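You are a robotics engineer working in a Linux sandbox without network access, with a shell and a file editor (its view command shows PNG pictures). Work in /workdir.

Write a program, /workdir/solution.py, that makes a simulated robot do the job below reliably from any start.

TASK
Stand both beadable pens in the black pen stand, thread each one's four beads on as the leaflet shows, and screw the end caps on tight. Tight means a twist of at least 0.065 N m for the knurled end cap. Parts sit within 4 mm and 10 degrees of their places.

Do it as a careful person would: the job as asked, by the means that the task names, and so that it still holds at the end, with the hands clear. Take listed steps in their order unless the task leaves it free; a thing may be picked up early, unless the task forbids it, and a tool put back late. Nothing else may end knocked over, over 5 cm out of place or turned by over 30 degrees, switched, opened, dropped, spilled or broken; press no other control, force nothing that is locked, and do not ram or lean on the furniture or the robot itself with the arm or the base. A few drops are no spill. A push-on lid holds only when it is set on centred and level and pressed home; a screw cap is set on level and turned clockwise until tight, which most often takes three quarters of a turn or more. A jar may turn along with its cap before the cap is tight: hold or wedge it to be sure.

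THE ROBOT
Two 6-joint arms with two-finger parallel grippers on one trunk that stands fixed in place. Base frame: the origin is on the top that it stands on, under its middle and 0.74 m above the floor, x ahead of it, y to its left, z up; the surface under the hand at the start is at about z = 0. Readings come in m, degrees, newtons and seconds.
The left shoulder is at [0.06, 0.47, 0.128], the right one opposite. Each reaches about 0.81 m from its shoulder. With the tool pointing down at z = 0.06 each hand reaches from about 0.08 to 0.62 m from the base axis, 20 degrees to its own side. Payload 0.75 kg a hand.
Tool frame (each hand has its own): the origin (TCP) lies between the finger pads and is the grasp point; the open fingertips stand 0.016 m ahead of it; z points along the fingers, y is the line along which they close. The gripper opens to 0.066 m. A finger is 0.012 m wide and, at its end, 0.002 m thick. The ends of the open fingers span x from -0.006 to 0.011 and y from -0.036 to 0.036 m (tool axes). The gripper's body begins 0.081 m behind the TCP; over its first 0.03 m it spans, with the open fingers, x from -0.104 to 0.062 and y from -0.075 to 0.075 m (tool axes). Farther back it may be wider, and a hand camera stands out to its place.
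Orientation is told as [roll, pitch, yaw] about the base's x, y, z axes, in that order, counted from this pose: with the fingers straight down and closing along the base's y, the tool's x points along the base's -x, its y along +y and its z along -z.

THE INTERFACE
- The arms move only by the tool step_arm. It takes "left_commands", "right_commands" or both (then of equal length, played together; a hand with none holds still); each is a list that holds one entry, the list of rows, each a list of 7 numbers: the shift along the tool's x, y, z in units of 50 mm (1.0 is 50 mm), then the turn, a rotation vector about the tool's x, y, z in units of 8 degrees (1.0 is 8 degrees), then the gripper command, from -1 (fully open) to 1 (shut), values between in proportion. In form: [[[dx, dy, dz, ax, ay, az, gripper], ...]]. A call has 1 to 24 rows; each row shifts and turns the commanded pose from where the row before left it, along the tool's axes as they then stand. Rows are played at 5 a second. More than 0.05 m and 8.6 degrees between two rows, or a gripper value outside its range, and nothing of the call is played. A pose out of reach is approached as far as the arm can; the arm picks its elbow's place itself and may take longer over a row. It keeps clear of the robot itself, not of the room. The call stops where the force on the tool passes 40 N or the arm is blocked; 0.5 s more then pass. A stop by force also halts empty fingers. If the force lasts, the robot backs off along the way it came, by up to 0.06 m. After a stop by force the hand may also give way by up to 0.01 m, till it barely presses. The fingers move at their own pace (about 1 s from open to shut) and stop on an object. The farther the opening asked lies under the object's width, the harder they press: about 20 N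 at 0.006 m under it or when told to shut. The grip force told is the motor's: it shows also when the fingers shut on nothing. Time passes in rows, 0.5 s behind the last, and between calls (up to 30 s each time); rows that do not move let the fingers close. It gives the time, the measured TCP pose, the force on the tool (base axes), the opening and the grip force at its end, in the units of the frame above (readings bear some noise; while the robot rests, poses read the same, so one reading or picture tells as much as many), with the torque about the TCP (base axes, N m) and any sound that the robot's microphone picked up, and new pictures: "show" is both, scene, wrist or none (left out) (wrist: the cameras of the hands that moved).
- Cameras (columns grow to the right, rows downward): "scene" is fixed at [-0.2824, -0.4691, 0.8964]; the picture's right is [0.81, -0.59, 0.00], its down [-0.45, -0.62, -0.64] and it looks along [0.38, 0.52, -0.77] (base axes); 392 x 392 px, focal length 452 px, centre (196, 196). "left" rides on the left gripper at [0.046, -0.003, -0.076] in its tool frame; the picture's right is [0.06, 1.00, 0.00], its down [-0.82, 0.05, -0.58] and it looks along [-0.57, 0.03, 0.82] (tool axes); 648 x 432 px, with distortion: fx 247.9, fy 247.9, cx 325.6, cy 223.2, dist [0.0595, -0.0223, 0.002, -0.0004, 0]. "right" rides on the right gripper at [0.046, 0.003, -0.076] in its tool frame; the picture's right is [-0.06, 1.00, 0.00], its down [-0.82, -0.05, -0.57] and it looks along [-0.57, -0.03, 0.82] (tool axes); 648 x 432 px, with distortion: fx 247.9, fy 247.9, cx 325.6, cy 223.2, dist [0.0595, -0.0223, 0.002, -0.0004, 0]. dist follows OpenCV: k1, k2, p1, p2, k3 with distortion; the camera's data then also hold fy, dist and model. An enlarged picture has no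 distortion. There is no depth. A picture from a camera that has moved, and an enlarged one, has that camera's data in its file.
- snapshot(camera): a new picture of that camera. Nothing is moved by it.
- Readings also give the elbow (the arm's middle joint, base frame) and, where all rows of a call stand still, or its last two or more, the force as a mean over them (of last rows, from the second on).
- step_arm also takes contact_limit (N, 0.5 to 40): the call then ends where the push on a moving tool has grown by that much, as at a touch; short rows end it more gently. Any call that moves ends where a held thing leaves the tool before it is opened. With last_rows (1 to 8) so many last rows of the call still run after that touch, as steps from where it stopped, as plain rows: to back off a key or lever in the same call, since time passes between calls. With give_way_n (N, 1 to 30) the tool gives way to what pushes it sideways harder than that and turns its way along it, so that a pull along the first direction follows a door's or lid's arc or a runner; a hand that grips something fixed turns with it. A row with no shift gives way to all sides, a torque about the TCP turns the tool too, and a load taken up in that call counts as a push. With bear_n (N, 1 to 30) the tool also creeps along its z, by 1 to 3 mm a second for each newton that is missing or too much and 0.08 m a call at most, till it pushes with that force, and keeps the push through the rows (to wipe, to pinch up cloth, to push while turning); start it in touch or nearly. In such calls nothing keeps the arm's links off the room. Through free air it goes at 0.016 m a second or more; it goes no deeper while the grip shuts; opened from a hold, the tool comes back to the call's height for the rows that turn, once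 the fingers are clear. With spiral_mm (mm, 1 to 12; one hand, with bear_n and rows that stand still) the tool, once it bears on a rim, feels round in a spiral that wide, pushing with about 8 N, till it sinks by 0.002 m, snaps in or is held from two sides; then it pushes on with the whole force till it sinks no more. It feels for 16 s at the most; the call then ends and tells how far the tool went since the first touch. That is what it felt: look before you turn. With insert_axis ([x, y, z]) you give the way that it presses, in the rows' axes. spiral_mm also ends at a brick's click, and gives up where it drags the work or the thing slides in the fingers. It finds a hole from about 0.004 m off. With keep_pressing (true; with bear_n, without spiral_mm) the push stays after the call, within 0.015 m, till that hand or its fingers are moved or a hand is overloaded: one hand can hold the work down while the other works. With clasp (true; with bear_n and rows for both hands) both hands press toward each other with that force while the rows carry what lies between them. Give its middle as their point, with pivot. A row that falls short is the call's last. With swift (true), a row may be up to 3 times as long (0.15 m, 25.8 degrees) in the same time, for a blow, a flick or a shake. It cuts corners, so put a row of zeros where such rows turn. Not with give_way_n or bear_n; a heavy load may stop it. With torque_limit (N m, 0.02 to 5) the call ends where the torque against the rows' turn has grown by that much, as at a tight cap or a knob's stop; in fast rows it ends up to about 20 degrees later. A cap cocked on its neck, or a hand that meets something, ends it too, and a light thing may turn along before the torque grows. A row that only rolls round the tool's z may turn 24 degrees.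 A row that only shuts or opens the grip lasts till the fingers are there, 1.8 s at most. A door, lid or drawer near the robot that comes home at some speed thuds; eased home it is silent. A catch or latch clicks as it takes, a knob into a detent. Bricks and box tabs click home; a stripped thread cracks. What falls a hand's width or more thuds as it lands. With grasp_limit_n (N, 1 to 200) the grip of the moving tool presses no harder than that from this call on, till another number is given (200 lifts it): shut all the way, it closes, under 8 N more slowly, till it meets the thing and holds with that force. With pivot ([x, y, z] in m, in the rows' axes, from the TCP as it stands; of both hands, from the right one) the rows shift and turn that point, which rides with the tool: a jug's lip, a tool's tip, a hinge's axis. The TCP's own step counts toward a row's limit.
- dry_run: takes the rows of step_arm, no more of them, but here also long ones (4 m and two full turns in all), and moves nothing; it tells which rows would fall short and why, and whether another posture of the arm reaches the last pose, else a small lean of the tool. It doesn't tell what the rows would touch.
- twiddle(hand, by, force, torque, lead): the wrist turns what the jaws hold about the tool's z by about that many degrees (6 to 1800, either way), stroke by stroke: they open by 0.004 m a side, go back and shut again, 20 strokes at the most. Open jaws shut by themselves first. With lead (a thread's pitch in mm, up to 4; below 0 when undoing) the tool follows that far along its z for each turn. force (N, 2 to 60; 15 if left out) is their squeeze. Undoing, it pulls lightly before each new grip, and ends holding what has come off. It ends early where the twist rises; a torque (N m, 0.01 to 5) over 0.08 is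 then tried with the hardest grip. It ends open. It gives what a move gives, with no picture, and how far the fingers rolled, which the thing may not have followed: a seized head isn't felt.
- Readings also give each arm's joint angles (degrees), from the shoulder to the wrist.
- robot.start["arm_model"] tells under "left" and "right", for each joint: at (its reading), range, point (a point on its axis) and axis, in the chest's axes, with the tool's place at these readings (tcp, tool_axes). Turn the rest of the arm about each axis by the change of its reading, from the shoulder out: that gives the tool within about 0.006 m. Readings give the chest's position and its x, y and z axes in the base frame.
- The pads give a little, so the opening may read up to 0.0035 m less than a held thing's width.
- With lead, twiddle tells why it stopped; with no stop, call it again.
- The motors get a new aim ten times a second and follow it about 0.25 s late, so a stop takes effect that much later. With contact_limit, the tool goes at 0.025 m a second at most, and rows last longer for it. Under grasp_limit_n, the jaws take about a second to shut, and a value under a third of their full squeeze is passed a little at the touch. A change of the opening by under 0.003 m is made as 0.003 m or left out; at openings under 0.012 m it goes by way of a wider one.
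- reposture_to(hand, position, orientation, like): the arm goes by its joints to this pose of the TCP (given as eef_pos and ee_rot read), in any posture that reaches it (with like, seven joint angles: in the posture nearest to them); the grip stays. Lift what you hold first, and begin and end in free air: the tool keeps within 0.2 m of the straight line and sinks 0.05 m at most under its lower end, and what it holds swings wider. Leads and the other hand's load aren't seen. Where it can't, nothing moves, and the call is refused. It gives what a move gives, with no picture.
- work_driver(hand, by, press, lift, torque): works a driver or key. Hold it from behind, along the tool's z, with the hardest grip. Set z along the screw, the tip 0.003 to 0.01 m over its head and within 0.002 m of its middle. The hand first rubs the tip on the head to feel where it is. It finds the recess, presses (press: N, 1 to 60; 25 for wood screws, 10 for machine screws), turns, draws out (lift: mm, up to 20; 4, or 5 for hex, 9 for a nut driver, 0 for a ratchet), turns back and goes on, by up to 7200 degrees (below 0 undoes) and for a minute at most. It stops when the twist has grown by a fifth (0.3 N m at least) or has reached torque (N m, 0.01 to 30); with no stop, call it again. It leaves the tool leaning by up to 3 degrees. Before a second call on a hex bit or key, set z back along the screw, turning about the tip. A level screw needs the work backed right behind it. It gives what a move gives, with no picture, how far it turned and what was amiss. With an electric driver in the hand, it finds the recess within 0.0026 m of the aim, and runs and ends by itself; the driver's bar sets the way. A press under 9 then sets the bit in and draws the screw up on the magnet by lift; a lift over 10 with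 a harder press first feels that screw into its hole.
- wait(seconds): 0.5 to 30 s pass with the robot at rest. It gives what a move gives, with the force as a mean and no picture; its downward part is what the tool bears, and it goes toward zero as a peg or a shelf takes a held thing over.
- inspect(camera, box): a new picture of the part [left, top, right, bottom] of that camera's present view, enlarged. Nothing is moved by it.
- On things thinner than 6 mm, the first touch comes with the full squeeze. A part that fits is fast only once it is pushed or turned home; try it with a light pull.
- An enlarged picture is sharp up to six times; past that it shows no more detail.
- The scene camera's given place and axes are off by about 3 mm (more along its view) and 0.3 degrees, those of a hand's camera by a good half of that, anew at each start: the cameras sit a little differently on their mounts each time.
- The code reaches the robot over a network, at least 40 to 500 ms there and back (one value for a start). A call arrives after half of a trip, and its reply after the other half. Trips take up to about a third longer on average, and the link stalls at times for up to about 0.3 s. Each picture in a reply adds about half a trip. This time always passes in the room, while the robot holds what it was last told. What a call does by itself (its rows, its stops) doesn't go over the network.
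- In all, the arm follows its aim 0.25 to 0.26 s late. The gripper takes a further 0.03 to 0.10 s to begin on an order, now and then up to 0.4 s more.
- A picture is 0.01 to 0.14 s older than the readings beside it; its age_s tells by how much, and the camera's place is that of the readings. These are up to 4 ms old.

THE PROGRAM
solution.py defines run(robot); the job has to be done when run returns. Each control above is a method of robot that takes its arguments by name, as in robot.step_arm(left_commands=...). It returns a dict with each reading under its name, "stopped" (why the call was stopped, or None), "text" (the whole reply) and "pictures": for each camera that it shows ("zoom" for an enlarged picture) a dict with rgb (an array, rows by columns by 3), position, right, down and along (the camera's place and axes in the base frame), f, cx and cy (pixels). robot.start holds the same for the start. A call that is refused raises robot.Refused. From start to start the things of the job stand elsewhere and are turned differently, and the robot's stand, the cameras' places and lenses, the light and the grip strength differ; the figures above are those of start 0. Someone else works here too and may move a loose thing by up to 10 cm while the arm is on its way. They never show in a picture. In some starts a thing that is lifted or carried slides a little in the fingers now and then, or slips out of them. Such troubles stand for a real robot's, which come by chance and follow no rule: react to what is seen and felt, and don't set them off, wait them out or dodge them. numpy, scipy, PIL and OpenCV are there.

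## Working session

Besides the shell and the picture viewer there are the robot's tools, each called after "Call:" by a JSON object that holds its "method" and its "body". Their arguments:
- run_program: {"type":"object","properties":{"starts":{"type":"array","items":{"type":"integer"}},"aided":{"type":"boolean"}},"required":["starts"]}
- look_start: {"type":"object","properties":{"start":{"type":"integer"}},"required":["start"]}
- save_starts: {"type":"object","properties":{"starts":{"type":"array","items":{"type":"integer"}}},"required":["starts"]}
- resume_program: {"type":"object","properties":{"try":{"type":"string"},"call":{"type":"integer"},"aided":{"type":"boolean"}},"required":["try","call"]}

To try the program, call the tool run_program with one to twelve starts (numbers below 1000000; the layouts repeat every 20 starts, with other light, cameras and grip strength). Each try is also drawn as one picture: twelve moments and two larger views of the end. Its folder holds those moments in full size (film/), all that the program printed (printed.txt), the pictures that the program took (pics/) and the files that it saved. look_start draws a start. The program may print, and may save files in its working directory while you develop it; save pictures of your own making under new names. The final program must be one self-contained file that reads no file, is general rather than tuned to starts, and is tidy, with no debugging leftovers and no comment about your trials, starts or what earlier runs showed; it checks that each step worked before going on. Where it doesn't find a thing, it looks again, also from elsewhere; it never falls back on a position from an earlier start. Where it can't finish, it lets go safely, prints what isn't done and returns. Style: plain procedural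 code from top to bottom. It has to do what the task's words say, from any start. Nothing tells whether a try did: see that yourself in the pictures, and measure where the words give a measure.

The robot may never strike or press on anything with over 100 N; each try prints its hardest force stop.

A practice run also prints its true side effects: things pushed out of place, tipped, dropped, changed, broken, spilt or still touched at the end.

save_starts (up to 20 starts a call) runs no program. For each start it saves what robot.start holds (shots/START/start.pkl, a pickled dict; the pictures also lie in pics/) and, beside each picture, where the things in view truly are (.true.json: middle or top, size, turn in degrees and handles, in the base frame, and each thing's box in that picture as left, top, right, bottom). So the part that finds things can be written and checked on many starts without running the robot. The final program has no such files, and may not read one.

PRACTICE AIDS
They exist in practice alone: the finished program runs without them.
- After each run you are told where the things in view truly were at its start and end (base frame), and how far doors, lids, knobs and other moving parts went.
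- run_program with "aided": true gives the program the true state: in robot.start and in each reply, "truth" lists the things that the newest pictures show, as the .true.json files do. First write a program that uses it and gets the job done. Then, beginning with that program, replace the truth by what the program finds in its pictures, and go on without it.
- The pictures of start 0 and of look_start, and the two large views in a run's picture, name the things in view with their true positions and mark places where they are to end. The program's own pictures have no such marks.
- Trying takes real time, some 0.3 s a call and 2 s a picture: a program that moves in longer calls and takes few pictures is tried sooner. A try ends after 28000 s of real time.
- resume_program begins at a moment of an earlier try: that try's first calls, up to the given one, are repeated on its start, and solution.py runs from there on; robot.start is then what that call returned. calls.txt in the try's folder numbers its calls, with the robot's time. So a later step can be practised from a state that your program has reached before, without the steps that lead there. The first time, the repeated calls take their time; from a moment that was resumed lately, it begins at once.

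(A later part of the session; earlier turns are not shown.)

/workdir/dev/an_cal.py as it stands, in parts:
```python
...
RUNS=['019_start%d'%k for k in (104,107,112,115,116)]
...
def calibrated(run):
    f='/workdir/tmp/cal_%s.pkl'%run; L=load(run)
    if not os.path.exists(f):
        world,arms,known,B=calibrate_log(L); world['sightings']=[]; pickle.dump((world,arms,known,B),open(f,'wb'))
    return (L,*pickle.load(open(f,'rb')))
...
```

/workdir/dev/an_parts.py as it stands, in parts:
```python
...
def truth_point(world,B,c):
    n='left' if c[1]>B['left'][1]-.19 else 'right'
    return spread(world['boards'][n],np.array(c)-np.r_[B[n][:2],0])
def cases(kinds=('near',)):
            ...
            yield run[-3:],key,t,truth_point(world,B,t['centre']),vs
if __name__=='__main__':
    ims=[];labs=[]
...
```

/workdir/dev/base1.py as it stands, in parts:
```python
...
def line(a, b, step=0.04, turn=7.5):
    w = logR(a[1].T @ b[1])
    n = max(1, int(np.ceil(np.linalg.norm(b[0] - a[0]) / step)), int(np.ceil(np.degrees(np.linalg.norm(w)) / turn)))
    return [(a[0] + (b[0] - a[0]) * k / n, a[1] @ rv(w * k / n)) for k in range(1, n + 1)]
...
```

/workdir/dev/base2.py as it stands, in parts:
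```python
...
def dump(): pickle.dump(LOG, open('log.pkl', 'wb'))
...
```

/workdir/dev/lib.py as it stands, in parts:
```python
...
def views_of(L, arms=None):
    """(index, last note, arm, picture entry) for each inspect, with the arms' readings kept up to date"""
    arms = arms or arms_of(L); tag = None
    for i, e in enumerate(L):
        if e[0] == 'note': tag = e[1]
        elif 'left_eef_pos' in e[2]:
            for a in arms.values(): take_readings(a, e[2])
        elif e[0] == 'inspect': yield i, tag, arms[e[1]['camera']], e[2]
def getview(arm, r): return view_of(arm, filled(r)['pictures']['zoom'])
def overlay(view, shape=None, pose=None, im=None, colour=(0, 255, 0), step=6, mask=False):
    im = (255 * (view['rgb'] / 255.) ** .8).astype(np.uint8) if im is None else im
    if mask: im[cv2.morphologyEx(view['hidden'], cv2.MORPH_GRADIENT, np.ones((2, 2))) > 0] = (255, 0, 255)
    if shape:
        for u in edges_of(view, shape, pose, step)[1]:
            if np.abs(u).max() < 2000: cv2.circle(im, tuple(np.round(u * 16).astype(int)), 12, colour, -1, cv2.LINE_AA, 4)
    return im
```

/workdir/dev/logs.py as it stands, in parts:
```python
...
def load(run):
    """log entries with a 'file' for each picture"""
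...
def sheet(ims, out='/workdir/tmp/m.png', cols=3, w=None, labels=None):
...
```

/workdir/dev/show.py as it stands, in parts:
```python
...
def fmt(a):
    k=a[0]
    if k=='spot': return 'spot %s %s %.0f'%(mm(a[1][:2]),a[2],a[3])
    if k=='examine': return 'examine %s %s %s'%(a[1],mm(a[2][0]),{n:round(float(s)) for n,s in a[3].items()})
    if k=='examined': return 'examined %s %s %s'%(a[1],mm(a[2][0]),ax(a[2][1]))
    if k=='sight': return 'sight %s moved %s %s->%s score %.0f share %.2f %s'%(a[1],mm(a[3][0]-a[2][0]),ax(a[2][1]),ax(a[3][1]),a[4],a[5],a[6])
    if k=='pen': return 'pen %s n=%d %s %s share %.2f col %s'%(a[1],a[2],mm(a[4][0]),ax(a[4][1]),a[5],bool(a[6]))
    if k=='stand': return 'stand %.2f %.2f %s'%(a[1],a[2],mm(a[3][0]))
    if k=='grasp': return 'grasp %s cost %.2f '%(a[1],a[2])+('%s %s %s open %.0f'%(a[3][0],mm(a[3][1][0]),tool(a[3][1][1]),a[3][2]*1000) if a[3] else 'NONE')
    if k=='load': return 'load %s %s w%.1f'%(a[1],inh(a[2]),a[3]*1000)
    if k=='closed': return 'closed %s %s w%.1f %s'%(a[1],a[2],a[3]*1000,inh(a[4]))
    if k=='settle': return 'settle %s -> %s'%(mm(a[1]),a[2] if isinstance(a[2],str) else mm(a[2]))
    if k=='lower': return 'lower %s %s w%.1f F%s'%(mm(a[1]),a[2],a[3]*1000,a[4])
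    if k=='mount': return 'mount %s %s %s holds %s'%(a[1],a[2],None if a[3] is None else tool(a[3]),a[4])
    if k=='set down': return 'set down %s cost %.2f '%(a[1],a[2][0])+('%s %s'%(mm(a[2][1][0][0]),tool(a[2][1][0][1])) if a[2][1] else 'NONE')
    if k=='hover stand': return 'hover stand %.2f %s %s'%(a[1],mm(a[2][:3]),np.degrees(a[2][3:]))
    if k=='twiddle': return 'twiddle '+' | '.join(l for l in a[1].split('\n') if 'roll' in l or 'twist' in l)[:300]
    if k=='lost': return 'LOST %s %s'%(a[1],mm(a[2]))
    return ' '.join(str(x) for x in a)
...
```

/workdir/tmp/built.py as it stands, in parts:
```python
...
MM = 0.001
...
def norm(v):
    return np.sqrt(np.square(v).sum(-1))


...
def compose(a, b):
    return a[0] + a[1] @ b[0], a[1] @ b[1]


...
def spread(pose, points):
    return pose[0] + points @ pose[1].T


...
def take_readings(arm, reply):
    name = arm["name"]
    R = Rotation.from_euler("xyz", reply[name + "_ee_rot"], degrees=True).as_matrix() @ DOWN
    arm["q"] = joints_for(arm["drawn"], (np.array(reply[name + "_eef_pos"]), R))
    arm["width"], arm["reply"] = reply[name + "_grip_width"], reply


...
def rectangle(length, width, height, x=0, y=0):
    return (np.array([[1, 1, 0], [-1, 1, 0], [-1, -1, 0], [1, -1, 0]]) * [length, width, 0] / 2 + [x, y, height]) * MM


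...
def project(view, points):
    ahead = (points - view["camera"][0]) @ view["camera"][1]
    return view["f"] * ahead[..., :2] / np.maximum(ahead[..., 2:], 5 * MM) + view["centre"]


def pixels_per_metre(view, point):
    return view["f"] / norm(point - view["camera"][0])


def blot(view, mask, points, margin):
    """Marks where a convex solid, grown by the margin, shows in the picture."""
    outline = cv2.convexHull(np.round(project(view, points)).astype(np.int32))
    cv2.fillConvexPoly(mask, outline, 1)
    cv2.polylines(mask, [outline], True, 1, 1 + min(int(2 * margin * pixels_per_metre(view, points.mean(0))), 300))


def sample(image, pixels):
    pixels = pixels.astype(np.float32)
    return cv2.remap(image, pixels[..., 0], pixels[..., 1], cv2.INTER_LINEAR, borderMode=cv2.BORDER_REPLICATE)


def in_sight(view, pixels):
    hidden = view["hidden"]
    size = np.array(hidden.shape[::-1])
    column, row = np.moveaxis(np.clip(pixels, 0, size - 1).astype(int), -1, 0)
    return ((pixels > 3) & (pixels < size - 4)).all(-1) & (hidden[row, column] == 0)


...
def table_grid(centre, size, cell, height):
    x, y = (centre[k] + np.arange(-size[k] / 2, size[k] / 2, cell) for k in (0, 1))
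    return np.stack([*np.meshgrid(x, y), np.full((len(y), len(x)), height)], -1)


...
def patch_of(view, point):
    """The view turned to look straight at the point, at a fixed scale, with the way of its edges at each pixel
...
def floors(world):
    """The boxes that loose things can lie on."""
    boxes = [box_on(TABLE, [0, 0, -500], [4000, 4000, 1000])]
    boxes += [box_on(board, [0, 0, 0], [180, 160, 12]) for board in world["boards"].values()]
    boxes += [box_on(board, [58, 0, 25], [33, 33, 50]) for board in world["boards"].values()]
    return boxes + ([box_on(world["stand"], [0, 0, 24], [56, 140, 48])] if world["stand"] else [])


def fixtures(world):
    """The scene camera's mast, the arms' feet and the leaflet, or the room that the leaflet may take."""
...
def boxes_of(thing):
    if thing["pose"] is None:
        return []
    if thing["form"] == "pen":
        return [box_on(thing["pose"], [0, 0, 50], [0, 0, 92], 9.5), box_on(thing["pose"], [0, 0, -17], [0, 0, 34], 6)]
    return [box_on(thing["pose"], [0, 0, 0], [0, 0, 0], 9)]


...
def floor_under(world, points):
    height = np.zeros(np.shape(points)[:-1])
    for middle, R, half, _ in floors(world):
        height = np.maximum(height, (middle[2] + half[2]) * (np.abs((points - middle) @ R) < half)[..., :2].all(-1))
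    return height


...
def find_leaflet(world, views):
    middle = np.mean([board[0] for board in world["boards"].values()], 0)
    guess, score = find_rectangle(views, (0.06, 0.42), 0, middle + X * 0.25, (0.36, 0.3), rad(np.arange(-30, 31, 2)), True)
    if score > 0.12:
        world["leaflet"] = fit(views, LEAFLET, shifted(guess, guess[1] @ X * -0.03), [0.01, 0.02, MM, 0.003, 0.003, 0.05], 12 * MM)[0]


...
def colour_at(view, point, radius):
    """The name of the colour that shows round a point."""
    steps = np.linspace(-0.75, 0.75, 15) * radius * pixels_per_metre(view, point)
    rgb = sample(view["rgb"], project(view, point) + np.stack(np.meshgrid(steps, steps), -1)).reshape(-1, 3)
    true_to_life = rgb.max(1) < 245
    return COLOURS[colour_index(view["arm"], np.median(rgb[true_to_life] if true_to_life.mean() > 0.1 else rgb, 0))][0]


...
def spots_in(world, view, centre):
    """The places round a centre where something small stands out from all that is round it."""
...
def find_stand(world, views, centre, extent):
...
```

```bash
cd /workdir/dev; cat plot.py | head -30; cat > an_band2.py <<'EOF'
from logs import *
deg,rad=np.degrees,np.radians
rows=pickle.load(open('../tmp/band.pkl','rb'))
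rows=[r for r in rows if np.abs(deg(r['e1'])).max()<3 and r['F'][2]<5]
ims=[]
for j in range(6):
    R=[r for r in rows if abs(r['dq'][j])>rad(1)]
    s=np.sign([r['dq'][j] for r in R]); G=np.array([r['G'][j] for r in R]); e=deg([r['e1'][j] for r in R])
    if j==5: G*=0
    k=np.ones(len(R),bool)
    for _ in range(4):
        c0=np.linalg.lstsq(np.c_[G,np.ones(len(R)),s][k],e[k],rcond=None)[0]; grav=np.abs(G@c0[:4])
        A=np.c_[G,np.ones(len(R)),s,s*grav]; c=np.linalg.lstsq(A[k],e[k],rcond=None)[0]; res=e-A@c; k=np.abs(res)<3*res[k].std()
    print(j,k.sum(),len(R),'coef',c,'rms %.2f'%res[k].std(),'lag1 corr %.2f'%np.corrcoef(res[k][1:],res[k][:-1])[0,1])
    out=[]
    for key in sorted(set((r['run'],r['arm']) for r in R)):
        kk=np.array([(r['run'],r['arm'])==key for r in R])&k; out.append('%.2f/%.2f'%(res[kk].mean(),(res*s)[kk].mean()))
    print('    ',*out)
    S=[r for r in rows if abs(r['da'][j])<rad(4)]
    G=np.array([r['G'][j] for r in S])*(j!=5); sag=G@c[:4]+c[4]
    x=deg([r['e0'][j]+r['da'][j] for r in S])-sag; y=deg([r['e1'][j] for r in S])-sag
    im=np.full((300,420,3),255,np.uint8)
    for v in np.arange(-3,3.1,.5): cv2.line(im,(int(210+v*70),0),(int(210+v*70),300),(225,225,225)); cv2.line(im,(0,int(150-v*120)),(420,int(150-v*120)),(225,225,225))
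    for a,b,r in zip(x,y,S): cv2.circle(im,(int(210+a*70),int(150-b*120)),2,(255,0,0) if abs(r['da'][j])<rad(.03) else (0,0,200),-1)
    ims.append(im)
sheet(ims,cols=3,labels=list(range(6)))
EOF
python3 an_band2.py
```

```text
import numpy as np, cv2
def scatter(sets, W=320, H=300, lim=None, title=''):
    im=np.full((H,W,3),255,np.uint8)
    allp=np.vstack([s for s,c in sets])
    lo,hi=(allp.min(0),allp.max(0)) if lim is None else map(np.array,lim)
    f=lambda p:(int(10+(p[0]-lo[0])/(hi[0]-lo[0])*(W-20)),int(H-10-(p[1]-lo[1])/(hi[1]-lo[1])*(H-20)))
    for v in np.arange(-3,3.1,.5):
        col=(120,)*3 if v==0 else (225,)*3
        cv2.line(im,f((v,lo[1])),f((v,hi[1])),col);cv2.line(im,f((lo[0],v)),f((hi[0],v)),col)
    for s,c in sets:
        for p in s: cv2.circle(im,f(p),2,c,-1)
    cv2.putText(im,title,(12,20),0,.5,(0,0,0))
    return im
0 514 530 coef [0.   0.   0.   0.   0.   0.26 0.  ] rms 0.23 lag1 corr 0.10
     0.02/0.03 0.03/0.04 -0.06/0.03 -0.16/0.04 -0.02/-0.02 -0.10/-0.09 -0.07/-0.03 -0.02/-0.08 -0.01/0.01 0.05/-0.03 0.07/-0.05 0.02/0.16 0.12/0.07 -0.00/-0.05
1 686 689 coef [0.88 1.99 2.31 0.5  0.01 0.23 0.46] rms 0.24 lag1 corr 0.30
     -0.04/0.02 0.02/-0.01 -0.04/0.01 0.19/0.05 0.06/0.09 0.11/0.03 -0.18/0.01 -0.09/-0.01 -0.08/-0.01 -0.10/0.02 -0.01/0.01 -0.01/-0.05 -0.11/-0.04 0.15/-0.03
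2 722 736 coef [ 0.    2.16  1.33 -0.92  0.06  0.38  0.32] rms 0.37 lag1 corr 0.32
     -0.01/0.06 0.05/0.09 -0.08/-0.01 0.60/0.01 -0.12/0.10 -0.05/0.06 0.22/-0.14 0.01/-0.03 0.07/-0.01 -0.01/-0.02 0.01/0.03 0.01/-0.09 0.00/-0.03 -0.18/-0.02
3 458 474 coef [ 0.    0.    5.6  -0.42  0.05  0.15  0.33] rms 0.20 lag1 corr 0.23
     -0.03/0.02 -0.09/-0.03 -0.05/-0.04 0.30/0.12 -0.01/-0.05 -0.01/0.01 -0.06/-0.02 -0.09/0.04 -0.02/-0.04 0.02/0.04 0.06/-0.04 -0.00/0.12 -0.05/0.01 0.11/-0.01
4 714 728 coef [0.   0.   2.37 0.49 0.02 0.13 0.42] rms 0.28 lag1 corr 0.25
     0.06/0.05 -0.09/0.06 0.09/0.03 -0.41/-0.11 0.00/0.06 -0.10/0.07 -0.10/-0.05 -0.02/0.00 0.02/-0.01 -0.02/0.04 -0.02/0.01 0.04/-0.19 0.12/-0.00 0.06/-0.03
5 609 620 coef [ 0.    0.   -0.    0.    0.01  0.43  0.  ] rms 0.27 lag1 corr 0.10
     -0.02/0.05 0.13/-0.06 -0.06/0.00 -0.24/-0.01 -0.00/-0.01 -0.06/0.03 -0.13/-0.00 0.10/-0.06 0.05/-0.04 0.03/0.09 0.02/-0.01 -0.07/0.10 0.10/-0.03 -0.00/0.01
```

View /workdir/tmp/m.png

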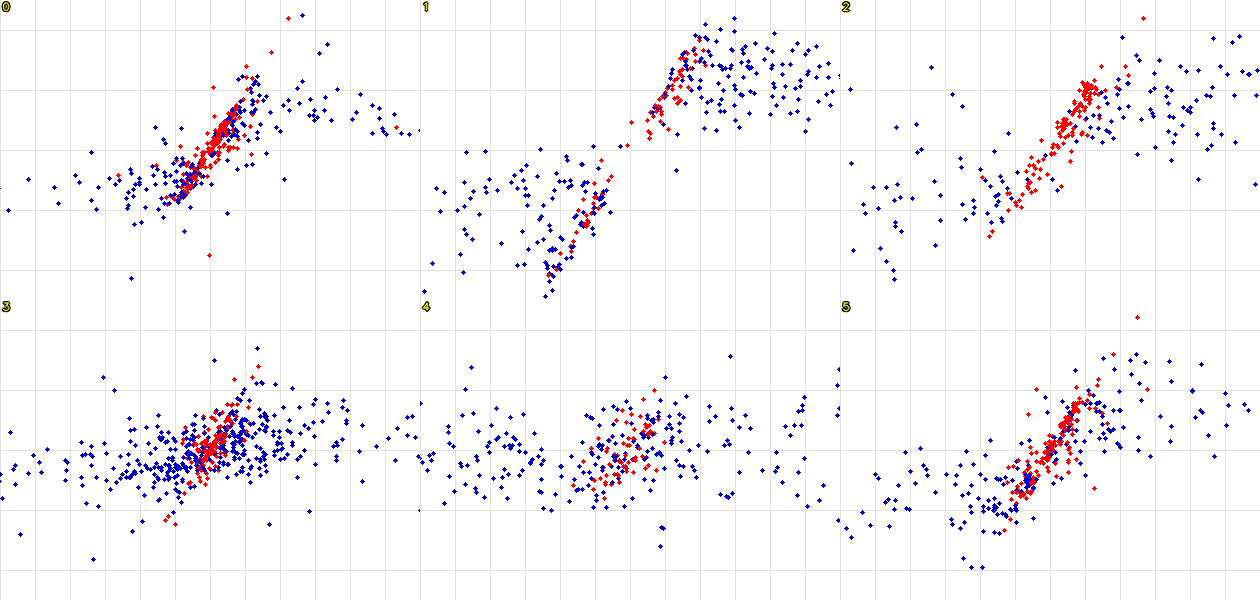

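```bash
cd /workdir/dev; cat > an_gold.py <<'EOF'
from an_parts import *
ims=[];labs=[]
def add(v,c,lab):
    p=patch_of(v,c); g=np.median(v['arm']['greys'],0)
    steps=np.linspace(-0.75,0.75,15)*6*MM*pixels_per_metre(v,c)
    rgb=sample(v['rgb'],project(v,c)+np.stack(np.meshgrid(steps,steps),-1)).reshape(-1,3); ok=rgb.max(1)<245
    m=np.median(rgb[ok] if ok.mean()>.1 else rgb,0); b=(m+1)/g; b/=b.sum()
    ims.append(cv2.resize(p['rgb'],(140,140))); labs.append('%s\n%.2f %.2f %s\n%s'%(lab,b[0],b[1],colour_at(v,c,6*MM),g.round()))
for run,key,t,c,vs in cases():
    if 'spacer' in key:
        for v in vs: add(v,c,run+key[:4])
def state_before(L,i):
    return pickle.loads([e for e in L[:i] if e[0]=='state'][-1][1]) if any(e[0]=='state' for e in L[:i]) else pickle.loads([e for e in L if e[0]=='state'][0][1])
for run in ('020_start1','020_start2'):
    L=load(run)
    for i,e in enumerate(L):
        if e[0]=='note' and ((e[1][0]=='spot' and e[1][2] in('gold','silver') and e[1][3]>0) or (e[1][0]=='examine' and e[1][1] in('gold','silver'))):
            w=state_before(L,i); arm=[a for a in w['arms'] if a['name']==L[i-1][1]['camera']][0]; arm['width']=.066
            add(getview(arm,L[i-1][2]),e[1][1] if e[1][0]=='spot' else e[1][2][0],run[-2:]+' %d'%i)
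print(len(ims)); sheet(ims[:54],cols=9,labels=labs)
EOF
python3 an_gold.py
```

```text
25
```

View /workdir/tmp/m.png

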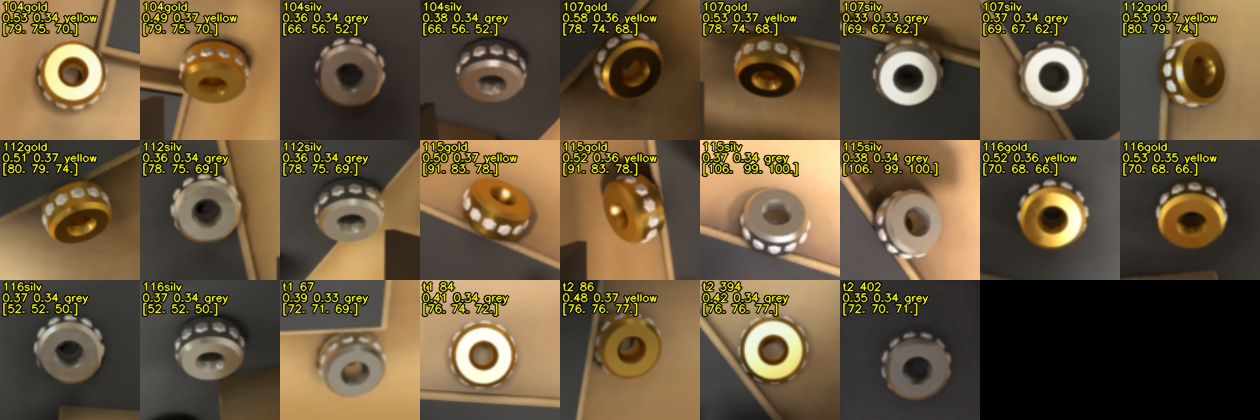

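```bash
cd /workdir/dev; cat > an_spots.py <<'EOF'
from an_parts import *
def state_before(L,i):
    S=[e for e in L[:i] if e[0]=='state'] or [[e for e in L if e[0]=='state'][0]]
    return pickle.loads(S[-1][1])
def survey_cases():
    for run in RUNS:
        L,world,arms,known,B=calibrated(run)
        w=dict(world,stand=None,leaflet=None,pens=[],parts=[])
        V=[(tag,getview(arm,r)) for i,tag,arm,r in views_of(L,arms) if tag[0] in('survey','cal','first')]
        cal=[v for t,v in V if t[0]!='survey']; find_leaflet(w,cal); find_stand(w,cal,np.mean([b[0] for b in w['boards'].values()],0),(.2,.2))
        for b in w['boards'].values(): w['pens'].append(dict(form='pen',pose=compose(b,(np.array([.058,0,.05]),np.eye(3)))))
        T={k:truth_point(world,B,t['centre']) for k,t in known.items() if ('bead' in k and 'board' not in k and 'pen' not in k) or 'cap' in k}
        for t,v in V:
            if t[0]=='survey':
                p,R=v['camera']; yield run[-3:],w,v,p-R[:,2]*p[2]/R[2,2],T
    for run in ('020_start1','020_start2'):
        L=load(run); T={}
        for e in L[:110]:
            for t in (e[2] or {}).get('truth',[]) or []:
                k=t['name']+(str(t['centre'][1]>0) if 'cap' in t['name'] else '')
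                if ('bead' in k and 'board' not in k and 'pen' not in k) or 'cap' in k: T[k]=np.array(t['centre'])
        n=0
        for i,e in enumerate(L[:615]):
            if e[0]=='inspect' and L[i-1][0]!='note' and L[i-1][0]!='inspect' and i+2<len(L) and L[i+1][0]=='inspect' and L[i+2][0]=='note' and L[i+2][1][0]=='spot':
                w=state_before(L,i); arm=[a for a in w['arms'] if a['name']==e[1]['camera']][0]; arm['width']=[x for x in L[:i] if x[2] and 'left_eef_pos' in x[2]][-1][2][arm['name']+'_grip_width']
                v=getview(arm,e[2]); p,R=v['camera']
                yield run[-2:]+' %d'%i,w,v,p-R[:,2]*p[2]/R[2,2],{k:c for k,c in T.items() if i<200 or not('blue' in k or 'purple' in k)}
def note(*a): pass
import lib; lib.note=note
if __name__=='__main__':
    C=list(survey_cases()); pickle.dump(C,open('../tmp/surveys.pkl','wb')); print(len(C))
    ims=[]
    for lab,w,v,c,T in C:
        im=overlay(v); S=spots_in(w,v,c)
        for k,s in enumerate(S[:14]): u=project(v,s).astype(int); cv2.circle(im,tuple(u),9,(255,0,0),1); cv2.putText(im,str(k),tuple(u+8),0,.5,(255,255,0))
        for k,t in T.items(): cv2.circle(im,tuple(project(v,t).astype(int)),13,(0,255,0),1)
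        ims.append(im)
    sheet(ims[-12:],cols=3,w=430,labels=[c[0] for c in C[-12:]])
EOF
python3 an_spots.py
```

```text
53
```

View /workdir/tmp/m.png

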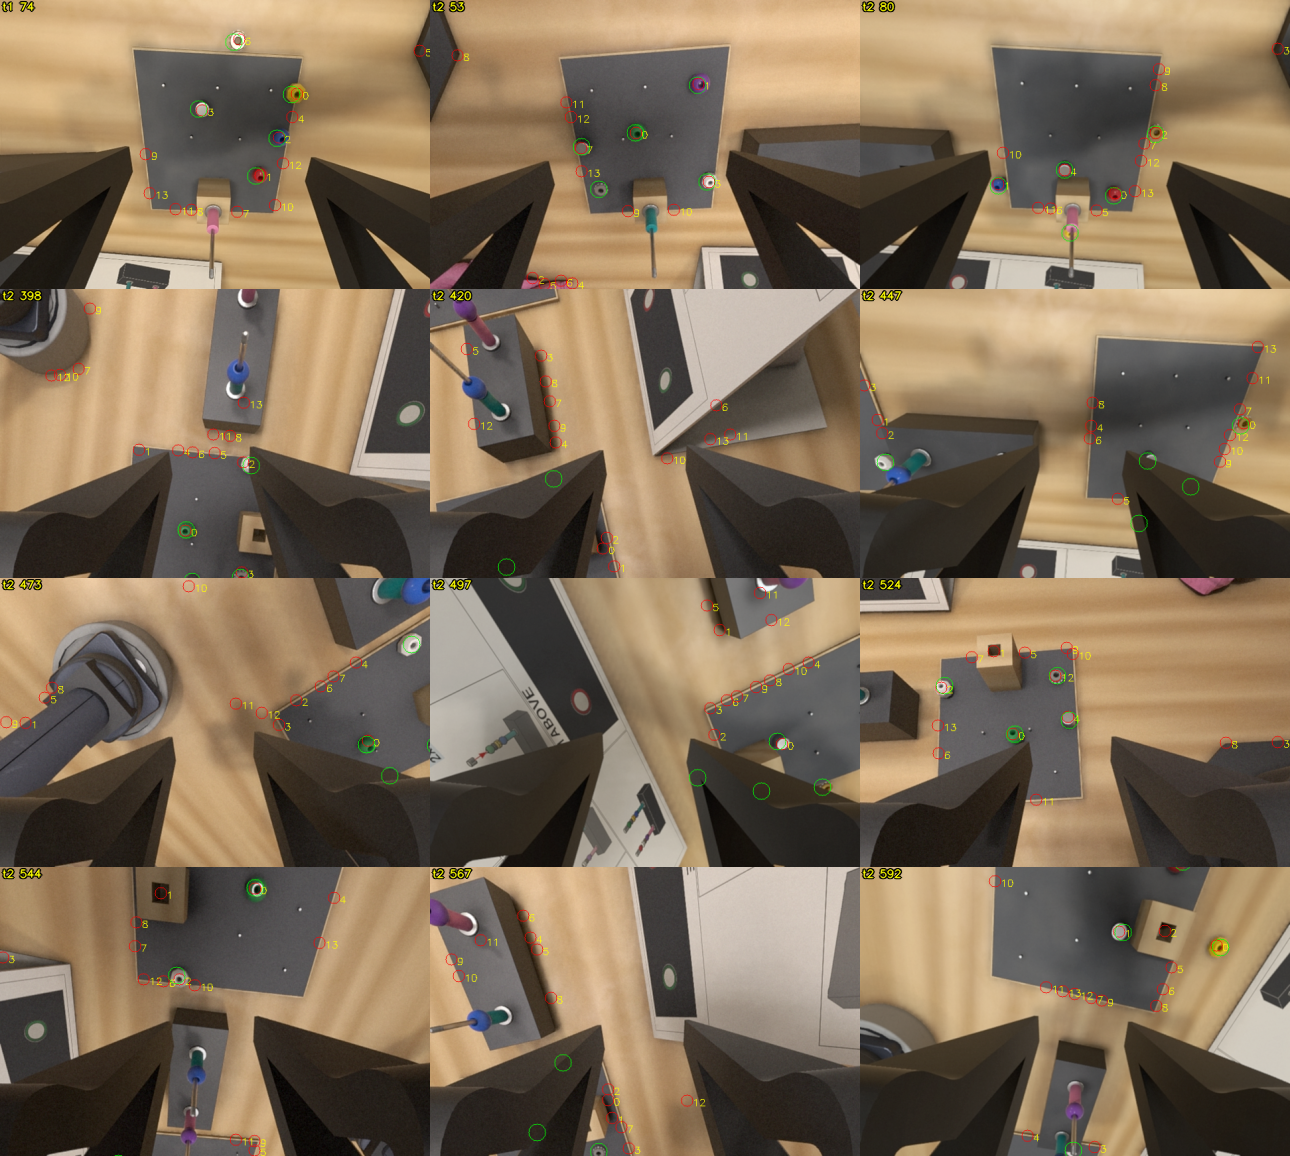

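```bash
cd /workdir/dev; cat > an_spots2.py <<'EOF'
from lib import *
C=pickle.load(open('../tmp/surveys.pkl','rb'))
def maps(world, view, centre, level, hiding, cell):
    loose = [box for thing in world["pens"] for box in boxes_of(thing)]
    grid = table_grid(centre, (0.44, 0.44), cell, level)
    pixels = project(view, grid)
    covered = {**view, "hidden": view["hidden"].copy()}
    for middle, R, half, rounding in hiding + fixtures(world) + loose:
        corners = spread((middle, R), np.vstack([rectangle(2000, 2000, z) for z in (-1000, 1000)]) * half)
        if ((corners - view["camera"][0]) @ view["camera"][1][:, 2]).max() > 0.05:
            blot(view, covered["hidden"], corners, rounding + 1.5 * MM)
    seen = in_sight(covered, pixels) & (np.abs(floor_under(world, grid) - level) < 0.02)
    return grid,pixels,seen
def unlike_map(view,pixels,seen,n,k,R=7,blur=1.3):
    a=np.arange(n)*2*np.pi/n; steps=np.round(R*np.c_[np.cos(a),np.sin(a)]).astype(int)
    tone = np.log(sample(cv2.medianBlur(view["rgb"], 3), pixels) + np.float32(12))
    tone = np.dstack([tone[..., 1], 2.5 * (tone[..., 0] - tone[..., 1]), 2.5 * (tone[..., 2] - tone[..., 1])])
    weight = cv2.GaussianBlur(seen.astype(np.float32), (0, 0), blur)
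    tone = cv2.GaussianBlur(cv2.medianBlur(tone, 3) * seen[..., None], (0, 0), blur) / (weight[..., None] + 1e-6)
    unlike = np.sort([np.where(np.roll(seen, step, (0, 1)), norm(tone - np.roll(tone, step, (0, 1))), 9) for step in steps], 0)
    return cv2.GaussianBlur(np.where(seen & (unlike[n//2] < 9), unlike[k], 0), (0, 0), 1.2)
def round_map(view,pixels,seen,floor,r0,r1,power):
    down, right = np.gradient(20 * np.sqrt(sample(cv2.GaussianBlur(view["rgb"].astype(np.float32),(0,0),0.7),pixels) + 10), axis=(0, 1))
    energy = cv2.GaussianBlur((down ** 2 + right ** 2).mean(-1), (0, 0), 1.0)
    ways = ((right + 1j * down) ** 2).mean(-1) / (energy + floor) * seen
    s=np.arange(-12,13); z=s+1j*s[:,None]; ringy=(np.abs(z)>r0)&(np.abs(z)<r1)
    out=[]
    for k in range(4):
        a=np.angle(z*z*np.exp(-.5j*np.pi*k)); K=ringy*np.maximum(np.cos(a),0)**2*np.exp(2j*np.angle(z)); K/=np.abs(K).sum()
        out.append(cv2.filter2D(ways.real.astype(np.float32),-1,K.real)+cv2.filter2D(ways.imag.astype(np.float32),-1,K.imag))
    out=np.sort(out,0)
    return cv2.GaussianBlur((out[0] if power==0 else (out[0]+out[1])/2)*seen,(0,0),1.0)
def evaluate(name,f,cell):
    rec=[];junk=[]
    for lab,w,v,c,T in C:
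        grid,pixels,seen=maps(w,v,c,0.011,floors(w)[3:],cell)
        m=f(v,pixels,seen); k=int(0.014/cell)|1
        peaks=(m==cv2.dilate(m,np.ones((k,k))))&(m>0); P=grid[peaks]; S=m[peaks]
        U=project(v,P); used=np.zeros(len(P),bool); sc=pixels_per_metre(v,c)
        for key,t in T.items():
            d=norm(U-project(v,t))/pixels_per_metre(v,t); used|=d<0.013
            near=norm(pixels-project(v,t))/pixels_per_metre(v,t)<0.008
            if near.sum()*cell**2>1.5e-4 and seen[near].mean()>.8 and np.abs(t-c)[:2].max()<.2:
                ok=d<0.006; b=np.flatnonzero(ok)[S[ok].argmax()] if ok.any() else None
                rec.append([lab,key,S[b] if ok.any() else 0,d[b] if ok.any() else 0])
        J=np.sort(S[~used])[::-1]; junk.append(J)
        for r in rec:
            if r[0]==lab and len(r)==4: r.append((J>r[2]).sum())
    s=np.array([r[2] for r in rec]); rk=np.array([r[4] for r in rec]); th=np.percentile(s,3)
    print(name,len(rec),'score pct',np.percentile(s,[0,3,10,50]),'junk above p3: %.1f'%np.mean([(J>th).sum() for J in junk]),'rank pct',np.percentile(rk,[50,90,97,100]),'off %.1f'%(1000*np.percentile([r[3] for r in rec],95)),[(r[0],r[1][:6],int(r[4])) for r in sorted(rec,key=lambda r:-r[4])[:4]])
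for n,k,R,b in((16,1,7,1.3),(32,1,7,1.3),(32,2,7,1.3),(32,1,7,.7),(32,0,7,.7)): evaluate('unlike %s'%((n,k,R,b),),lambda v,p,s:unlike_map(v,p,s,n,k,R,b),2*MM)
for a in((4,5,10,0),(16,5,10,0),(16,5,10,1),(16,1.5,10,0),(50,1.5,10,0),(50,1.5,10,1),(150,1.5,10,0)): evaluate('round %s'%(a,),lambda v,p,s:round_map(v,p,s,*a),MM)
EOF
time python3 an_spots2.py
```

```text
unlike (16, 1, 7, 1.3) 85 score pct [0.   0.   0.44 1.04] junk above p3: 121.6 rank pct [  0.    1.6 139.4 160. ] off 4.6 [('t1 47', 'silver', 160), ('115', 'yellow', 145), ('115', 'silver', 142), ('107', 'yellow', 137)]
unlike (32, 1, 7, 1.3) 85 score pct [0.   0.   0.37 1.03] junk above p3: 128.5 rank pct [  0.     0.    98.48 154.  ] off 4.4 [('115', 'yellow', 154), ('107', 'yellow', 147), ('115', 'silver', 138), ('t2 497', 'knurle', 62)]
unlike (32, 2, 7, 1.3) 85 score pct [0.   0.   0.42 1.06] junk above p3: 121.0 rank pct [  0.     0.    88.04 154.  ] off 4.7 [('115', 'yellow', 154), ('107', 'yellow', 137), ('115', 'silver', 126), ('t2 497', 'knurle', 53)]
unlike (32, 1, 7, 0.7) 85 score pct [0.   0.   0.46 1.12] junk above p3: 136.2 rank pct [  0.     0.   105.64 157.  ] off 4.5 [('115', 'yellow', 157), ('107', 'yellow', 155), ('115', 'silver', 154), ('t2 497', 'knurle', 61)]
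unlike (32, 0, 7, 0.7) 85 score pct [0.   0.   0.39 1.08] junk above p3: 148.5 rank pct [  0.    0.  114.2 178. ] off 4.4 [('115', 'yellow', 178), ('107', 'yellow', 166), ('115', 'silver', 161), ('t2 497', 'knurle', 71)]
round (4, 5, 10, 0) 87 score pct [0.   0.21 0.34 0.57] junk above p3: 0.6 rank pct [ 0.  0.  0. 42.] off 3.8 [('t2 497', 'knurle', 42), ('107', 'silver', 1), ('104', 'purple', 0), ('104', 'white ', 0)]
round (16, 5, 10, 0) 87 score pct [0.   0.2  0.29 0.54] junk above p3: 0.2 rank pct [ 0.  0.  0. 44.] off 3.8 [('t2 497', 'knurle', 44), ('104', 'purple', 0), ('104', 'white ', 0), ('104', 'silver', 0)]
round (16, 5, 10, 1) 87 score pct [0.   0.24 0.33 0.56] junk above p3: 0.0 rank pct [ 0.  0.  0. 63.] off 3.8 [('t2 497', 'knurle', 63), ('104', 'purple', 0), ('104', 'white ', 0), ('104', 'silver', 0)]
round (16, 1.5, 10, 0) 87 score pct [0.   0.13 0.28 0.45] junk above p3: 0.3 rank pct [ 0.  0.  0. 44.] off 4.7 [('t2 497', 'knurle', 44), ('104', 'knurle', 1), ('104', 'purple', 0), ('104', 'white ', 0)]
round (50, 1.5, 10, 0) 87 score pct [0.   0.12 0.24 0.4 ] junk above p3: 0.1 rank pct [ 0.  0.  0. 46.] off 4.7 [('t2 497', 'knurle', 46), ('104', 'knurle', 1), ('104', 'purple', 0), ('104', 'white ', 0)]
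round (50, 1.5, 10, 1) 87 score pct [0.   0.16 0.27 0.42] junk above p3: 0.1 rank pct [ 0.  0.  0. 63.] off 4.7 [('t2 497', 'knurle', 63), ('104', 'purple', 0), ('104', 'white ', 0), ('104', 'silver', 0)]
round (150, 1.5, 10, 0) 87 score pct [0.   0.1  0.17 0.31] junk above p3: 0.0 rank pct [ 0.  0.  0. 45.] off 4.7 [('t2 497', 'knurle', 45), ('104', 'purple', 0), ('104', 'white ', 0), ('104', 'silver', 0)]
real	1m18.788s
user	1m16.596s
sys	0m2.511s
```

```bash
cd /workdir/dev; cat > an_band3.py <<'EOF'
from logs import *
deg,rad=np.degrees,np.radians
rows=pickle.load(open('../tmp/band.pkl','rb'))
rows=[r for r in rows if np.abs(deg(r['e1'])).max()<3 and r['F'][2]<5 and not('107' in r['run'] and r['arm']=='right')]
for j in range(6):
  for lo,hi in((1,999),(0.3,2)):
    R=[r for r in rows if rad(lo)<abs(r['dq'][j])<rad(hi)]
    s=np.sign([r['dq'][j] for r in R]); G=np.array([r['G'][j] for r in R]); e=deg([r['e1'][j] for r in R]); g=(G[:,1]+G[:,2])*(0<j<5)
    k=np.ones(len(R),bool)
    for _ in range(4):
        A=np.c_[g,s,s*np.abs(g)]; c=np.linalg.lstsq(A[k],e[k],rcond=None)[0]; res=e-A@c; k=np.abs(res)<3*res[k].std()
    print(j,k.sum(),c,'rms %.2f mean %.2f'%(res[k].std(),res[k].mean()),'lever',np.percentile(np.abs(g),[10,90]))
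EOF
python3 an_band3.py
```

```text
0 480 [0.   0.25 0.  ] rms 0.22 mean 0.01 lever [0. 0.]
0 83 [0.   0.24 0.  ] rms 0.20 mean 0.01 lever [0. 0.]
1 640 [ 2.15 -0.04  1.57] rms 0.25 mean 0.02 lever [0.2  0.48]
1 143 [ 2.1  -0.06  1.58] rms 0.25 mean 0.03 lever [0.23 0.48]
2 682 [2.17 0.22 1.15] rms 0.34 mean -0.00 lever [0.26 0.32]
2 113 [ 2.2   0.46 -0.34] rms 0.28 mean -0.00 lever [0.24 0.32]
3 437 [5.45 0.14 2.35] rms 0.19 mean 0.04 lever [0.   0.05]
3 238 [6.23 0.04 1.73] rms 0.17 mean 0.05 lever [0.   0.03]
4 671 [2.83 0.14 1.01] rms 0.25 mean 0.06 lever [0.   0.04]
4 133 [2.44 0.02 0.35] rms 0.22 mean 0.03 lever [0.   0.03]
5 570 [0.   0.43 0.  ] rms 0.26 mean 0.02 lever [0. 0.]
5 115 [0.   0.24 0.  ] rms 0.27 mean -0.00 lever [0. 0.]
```

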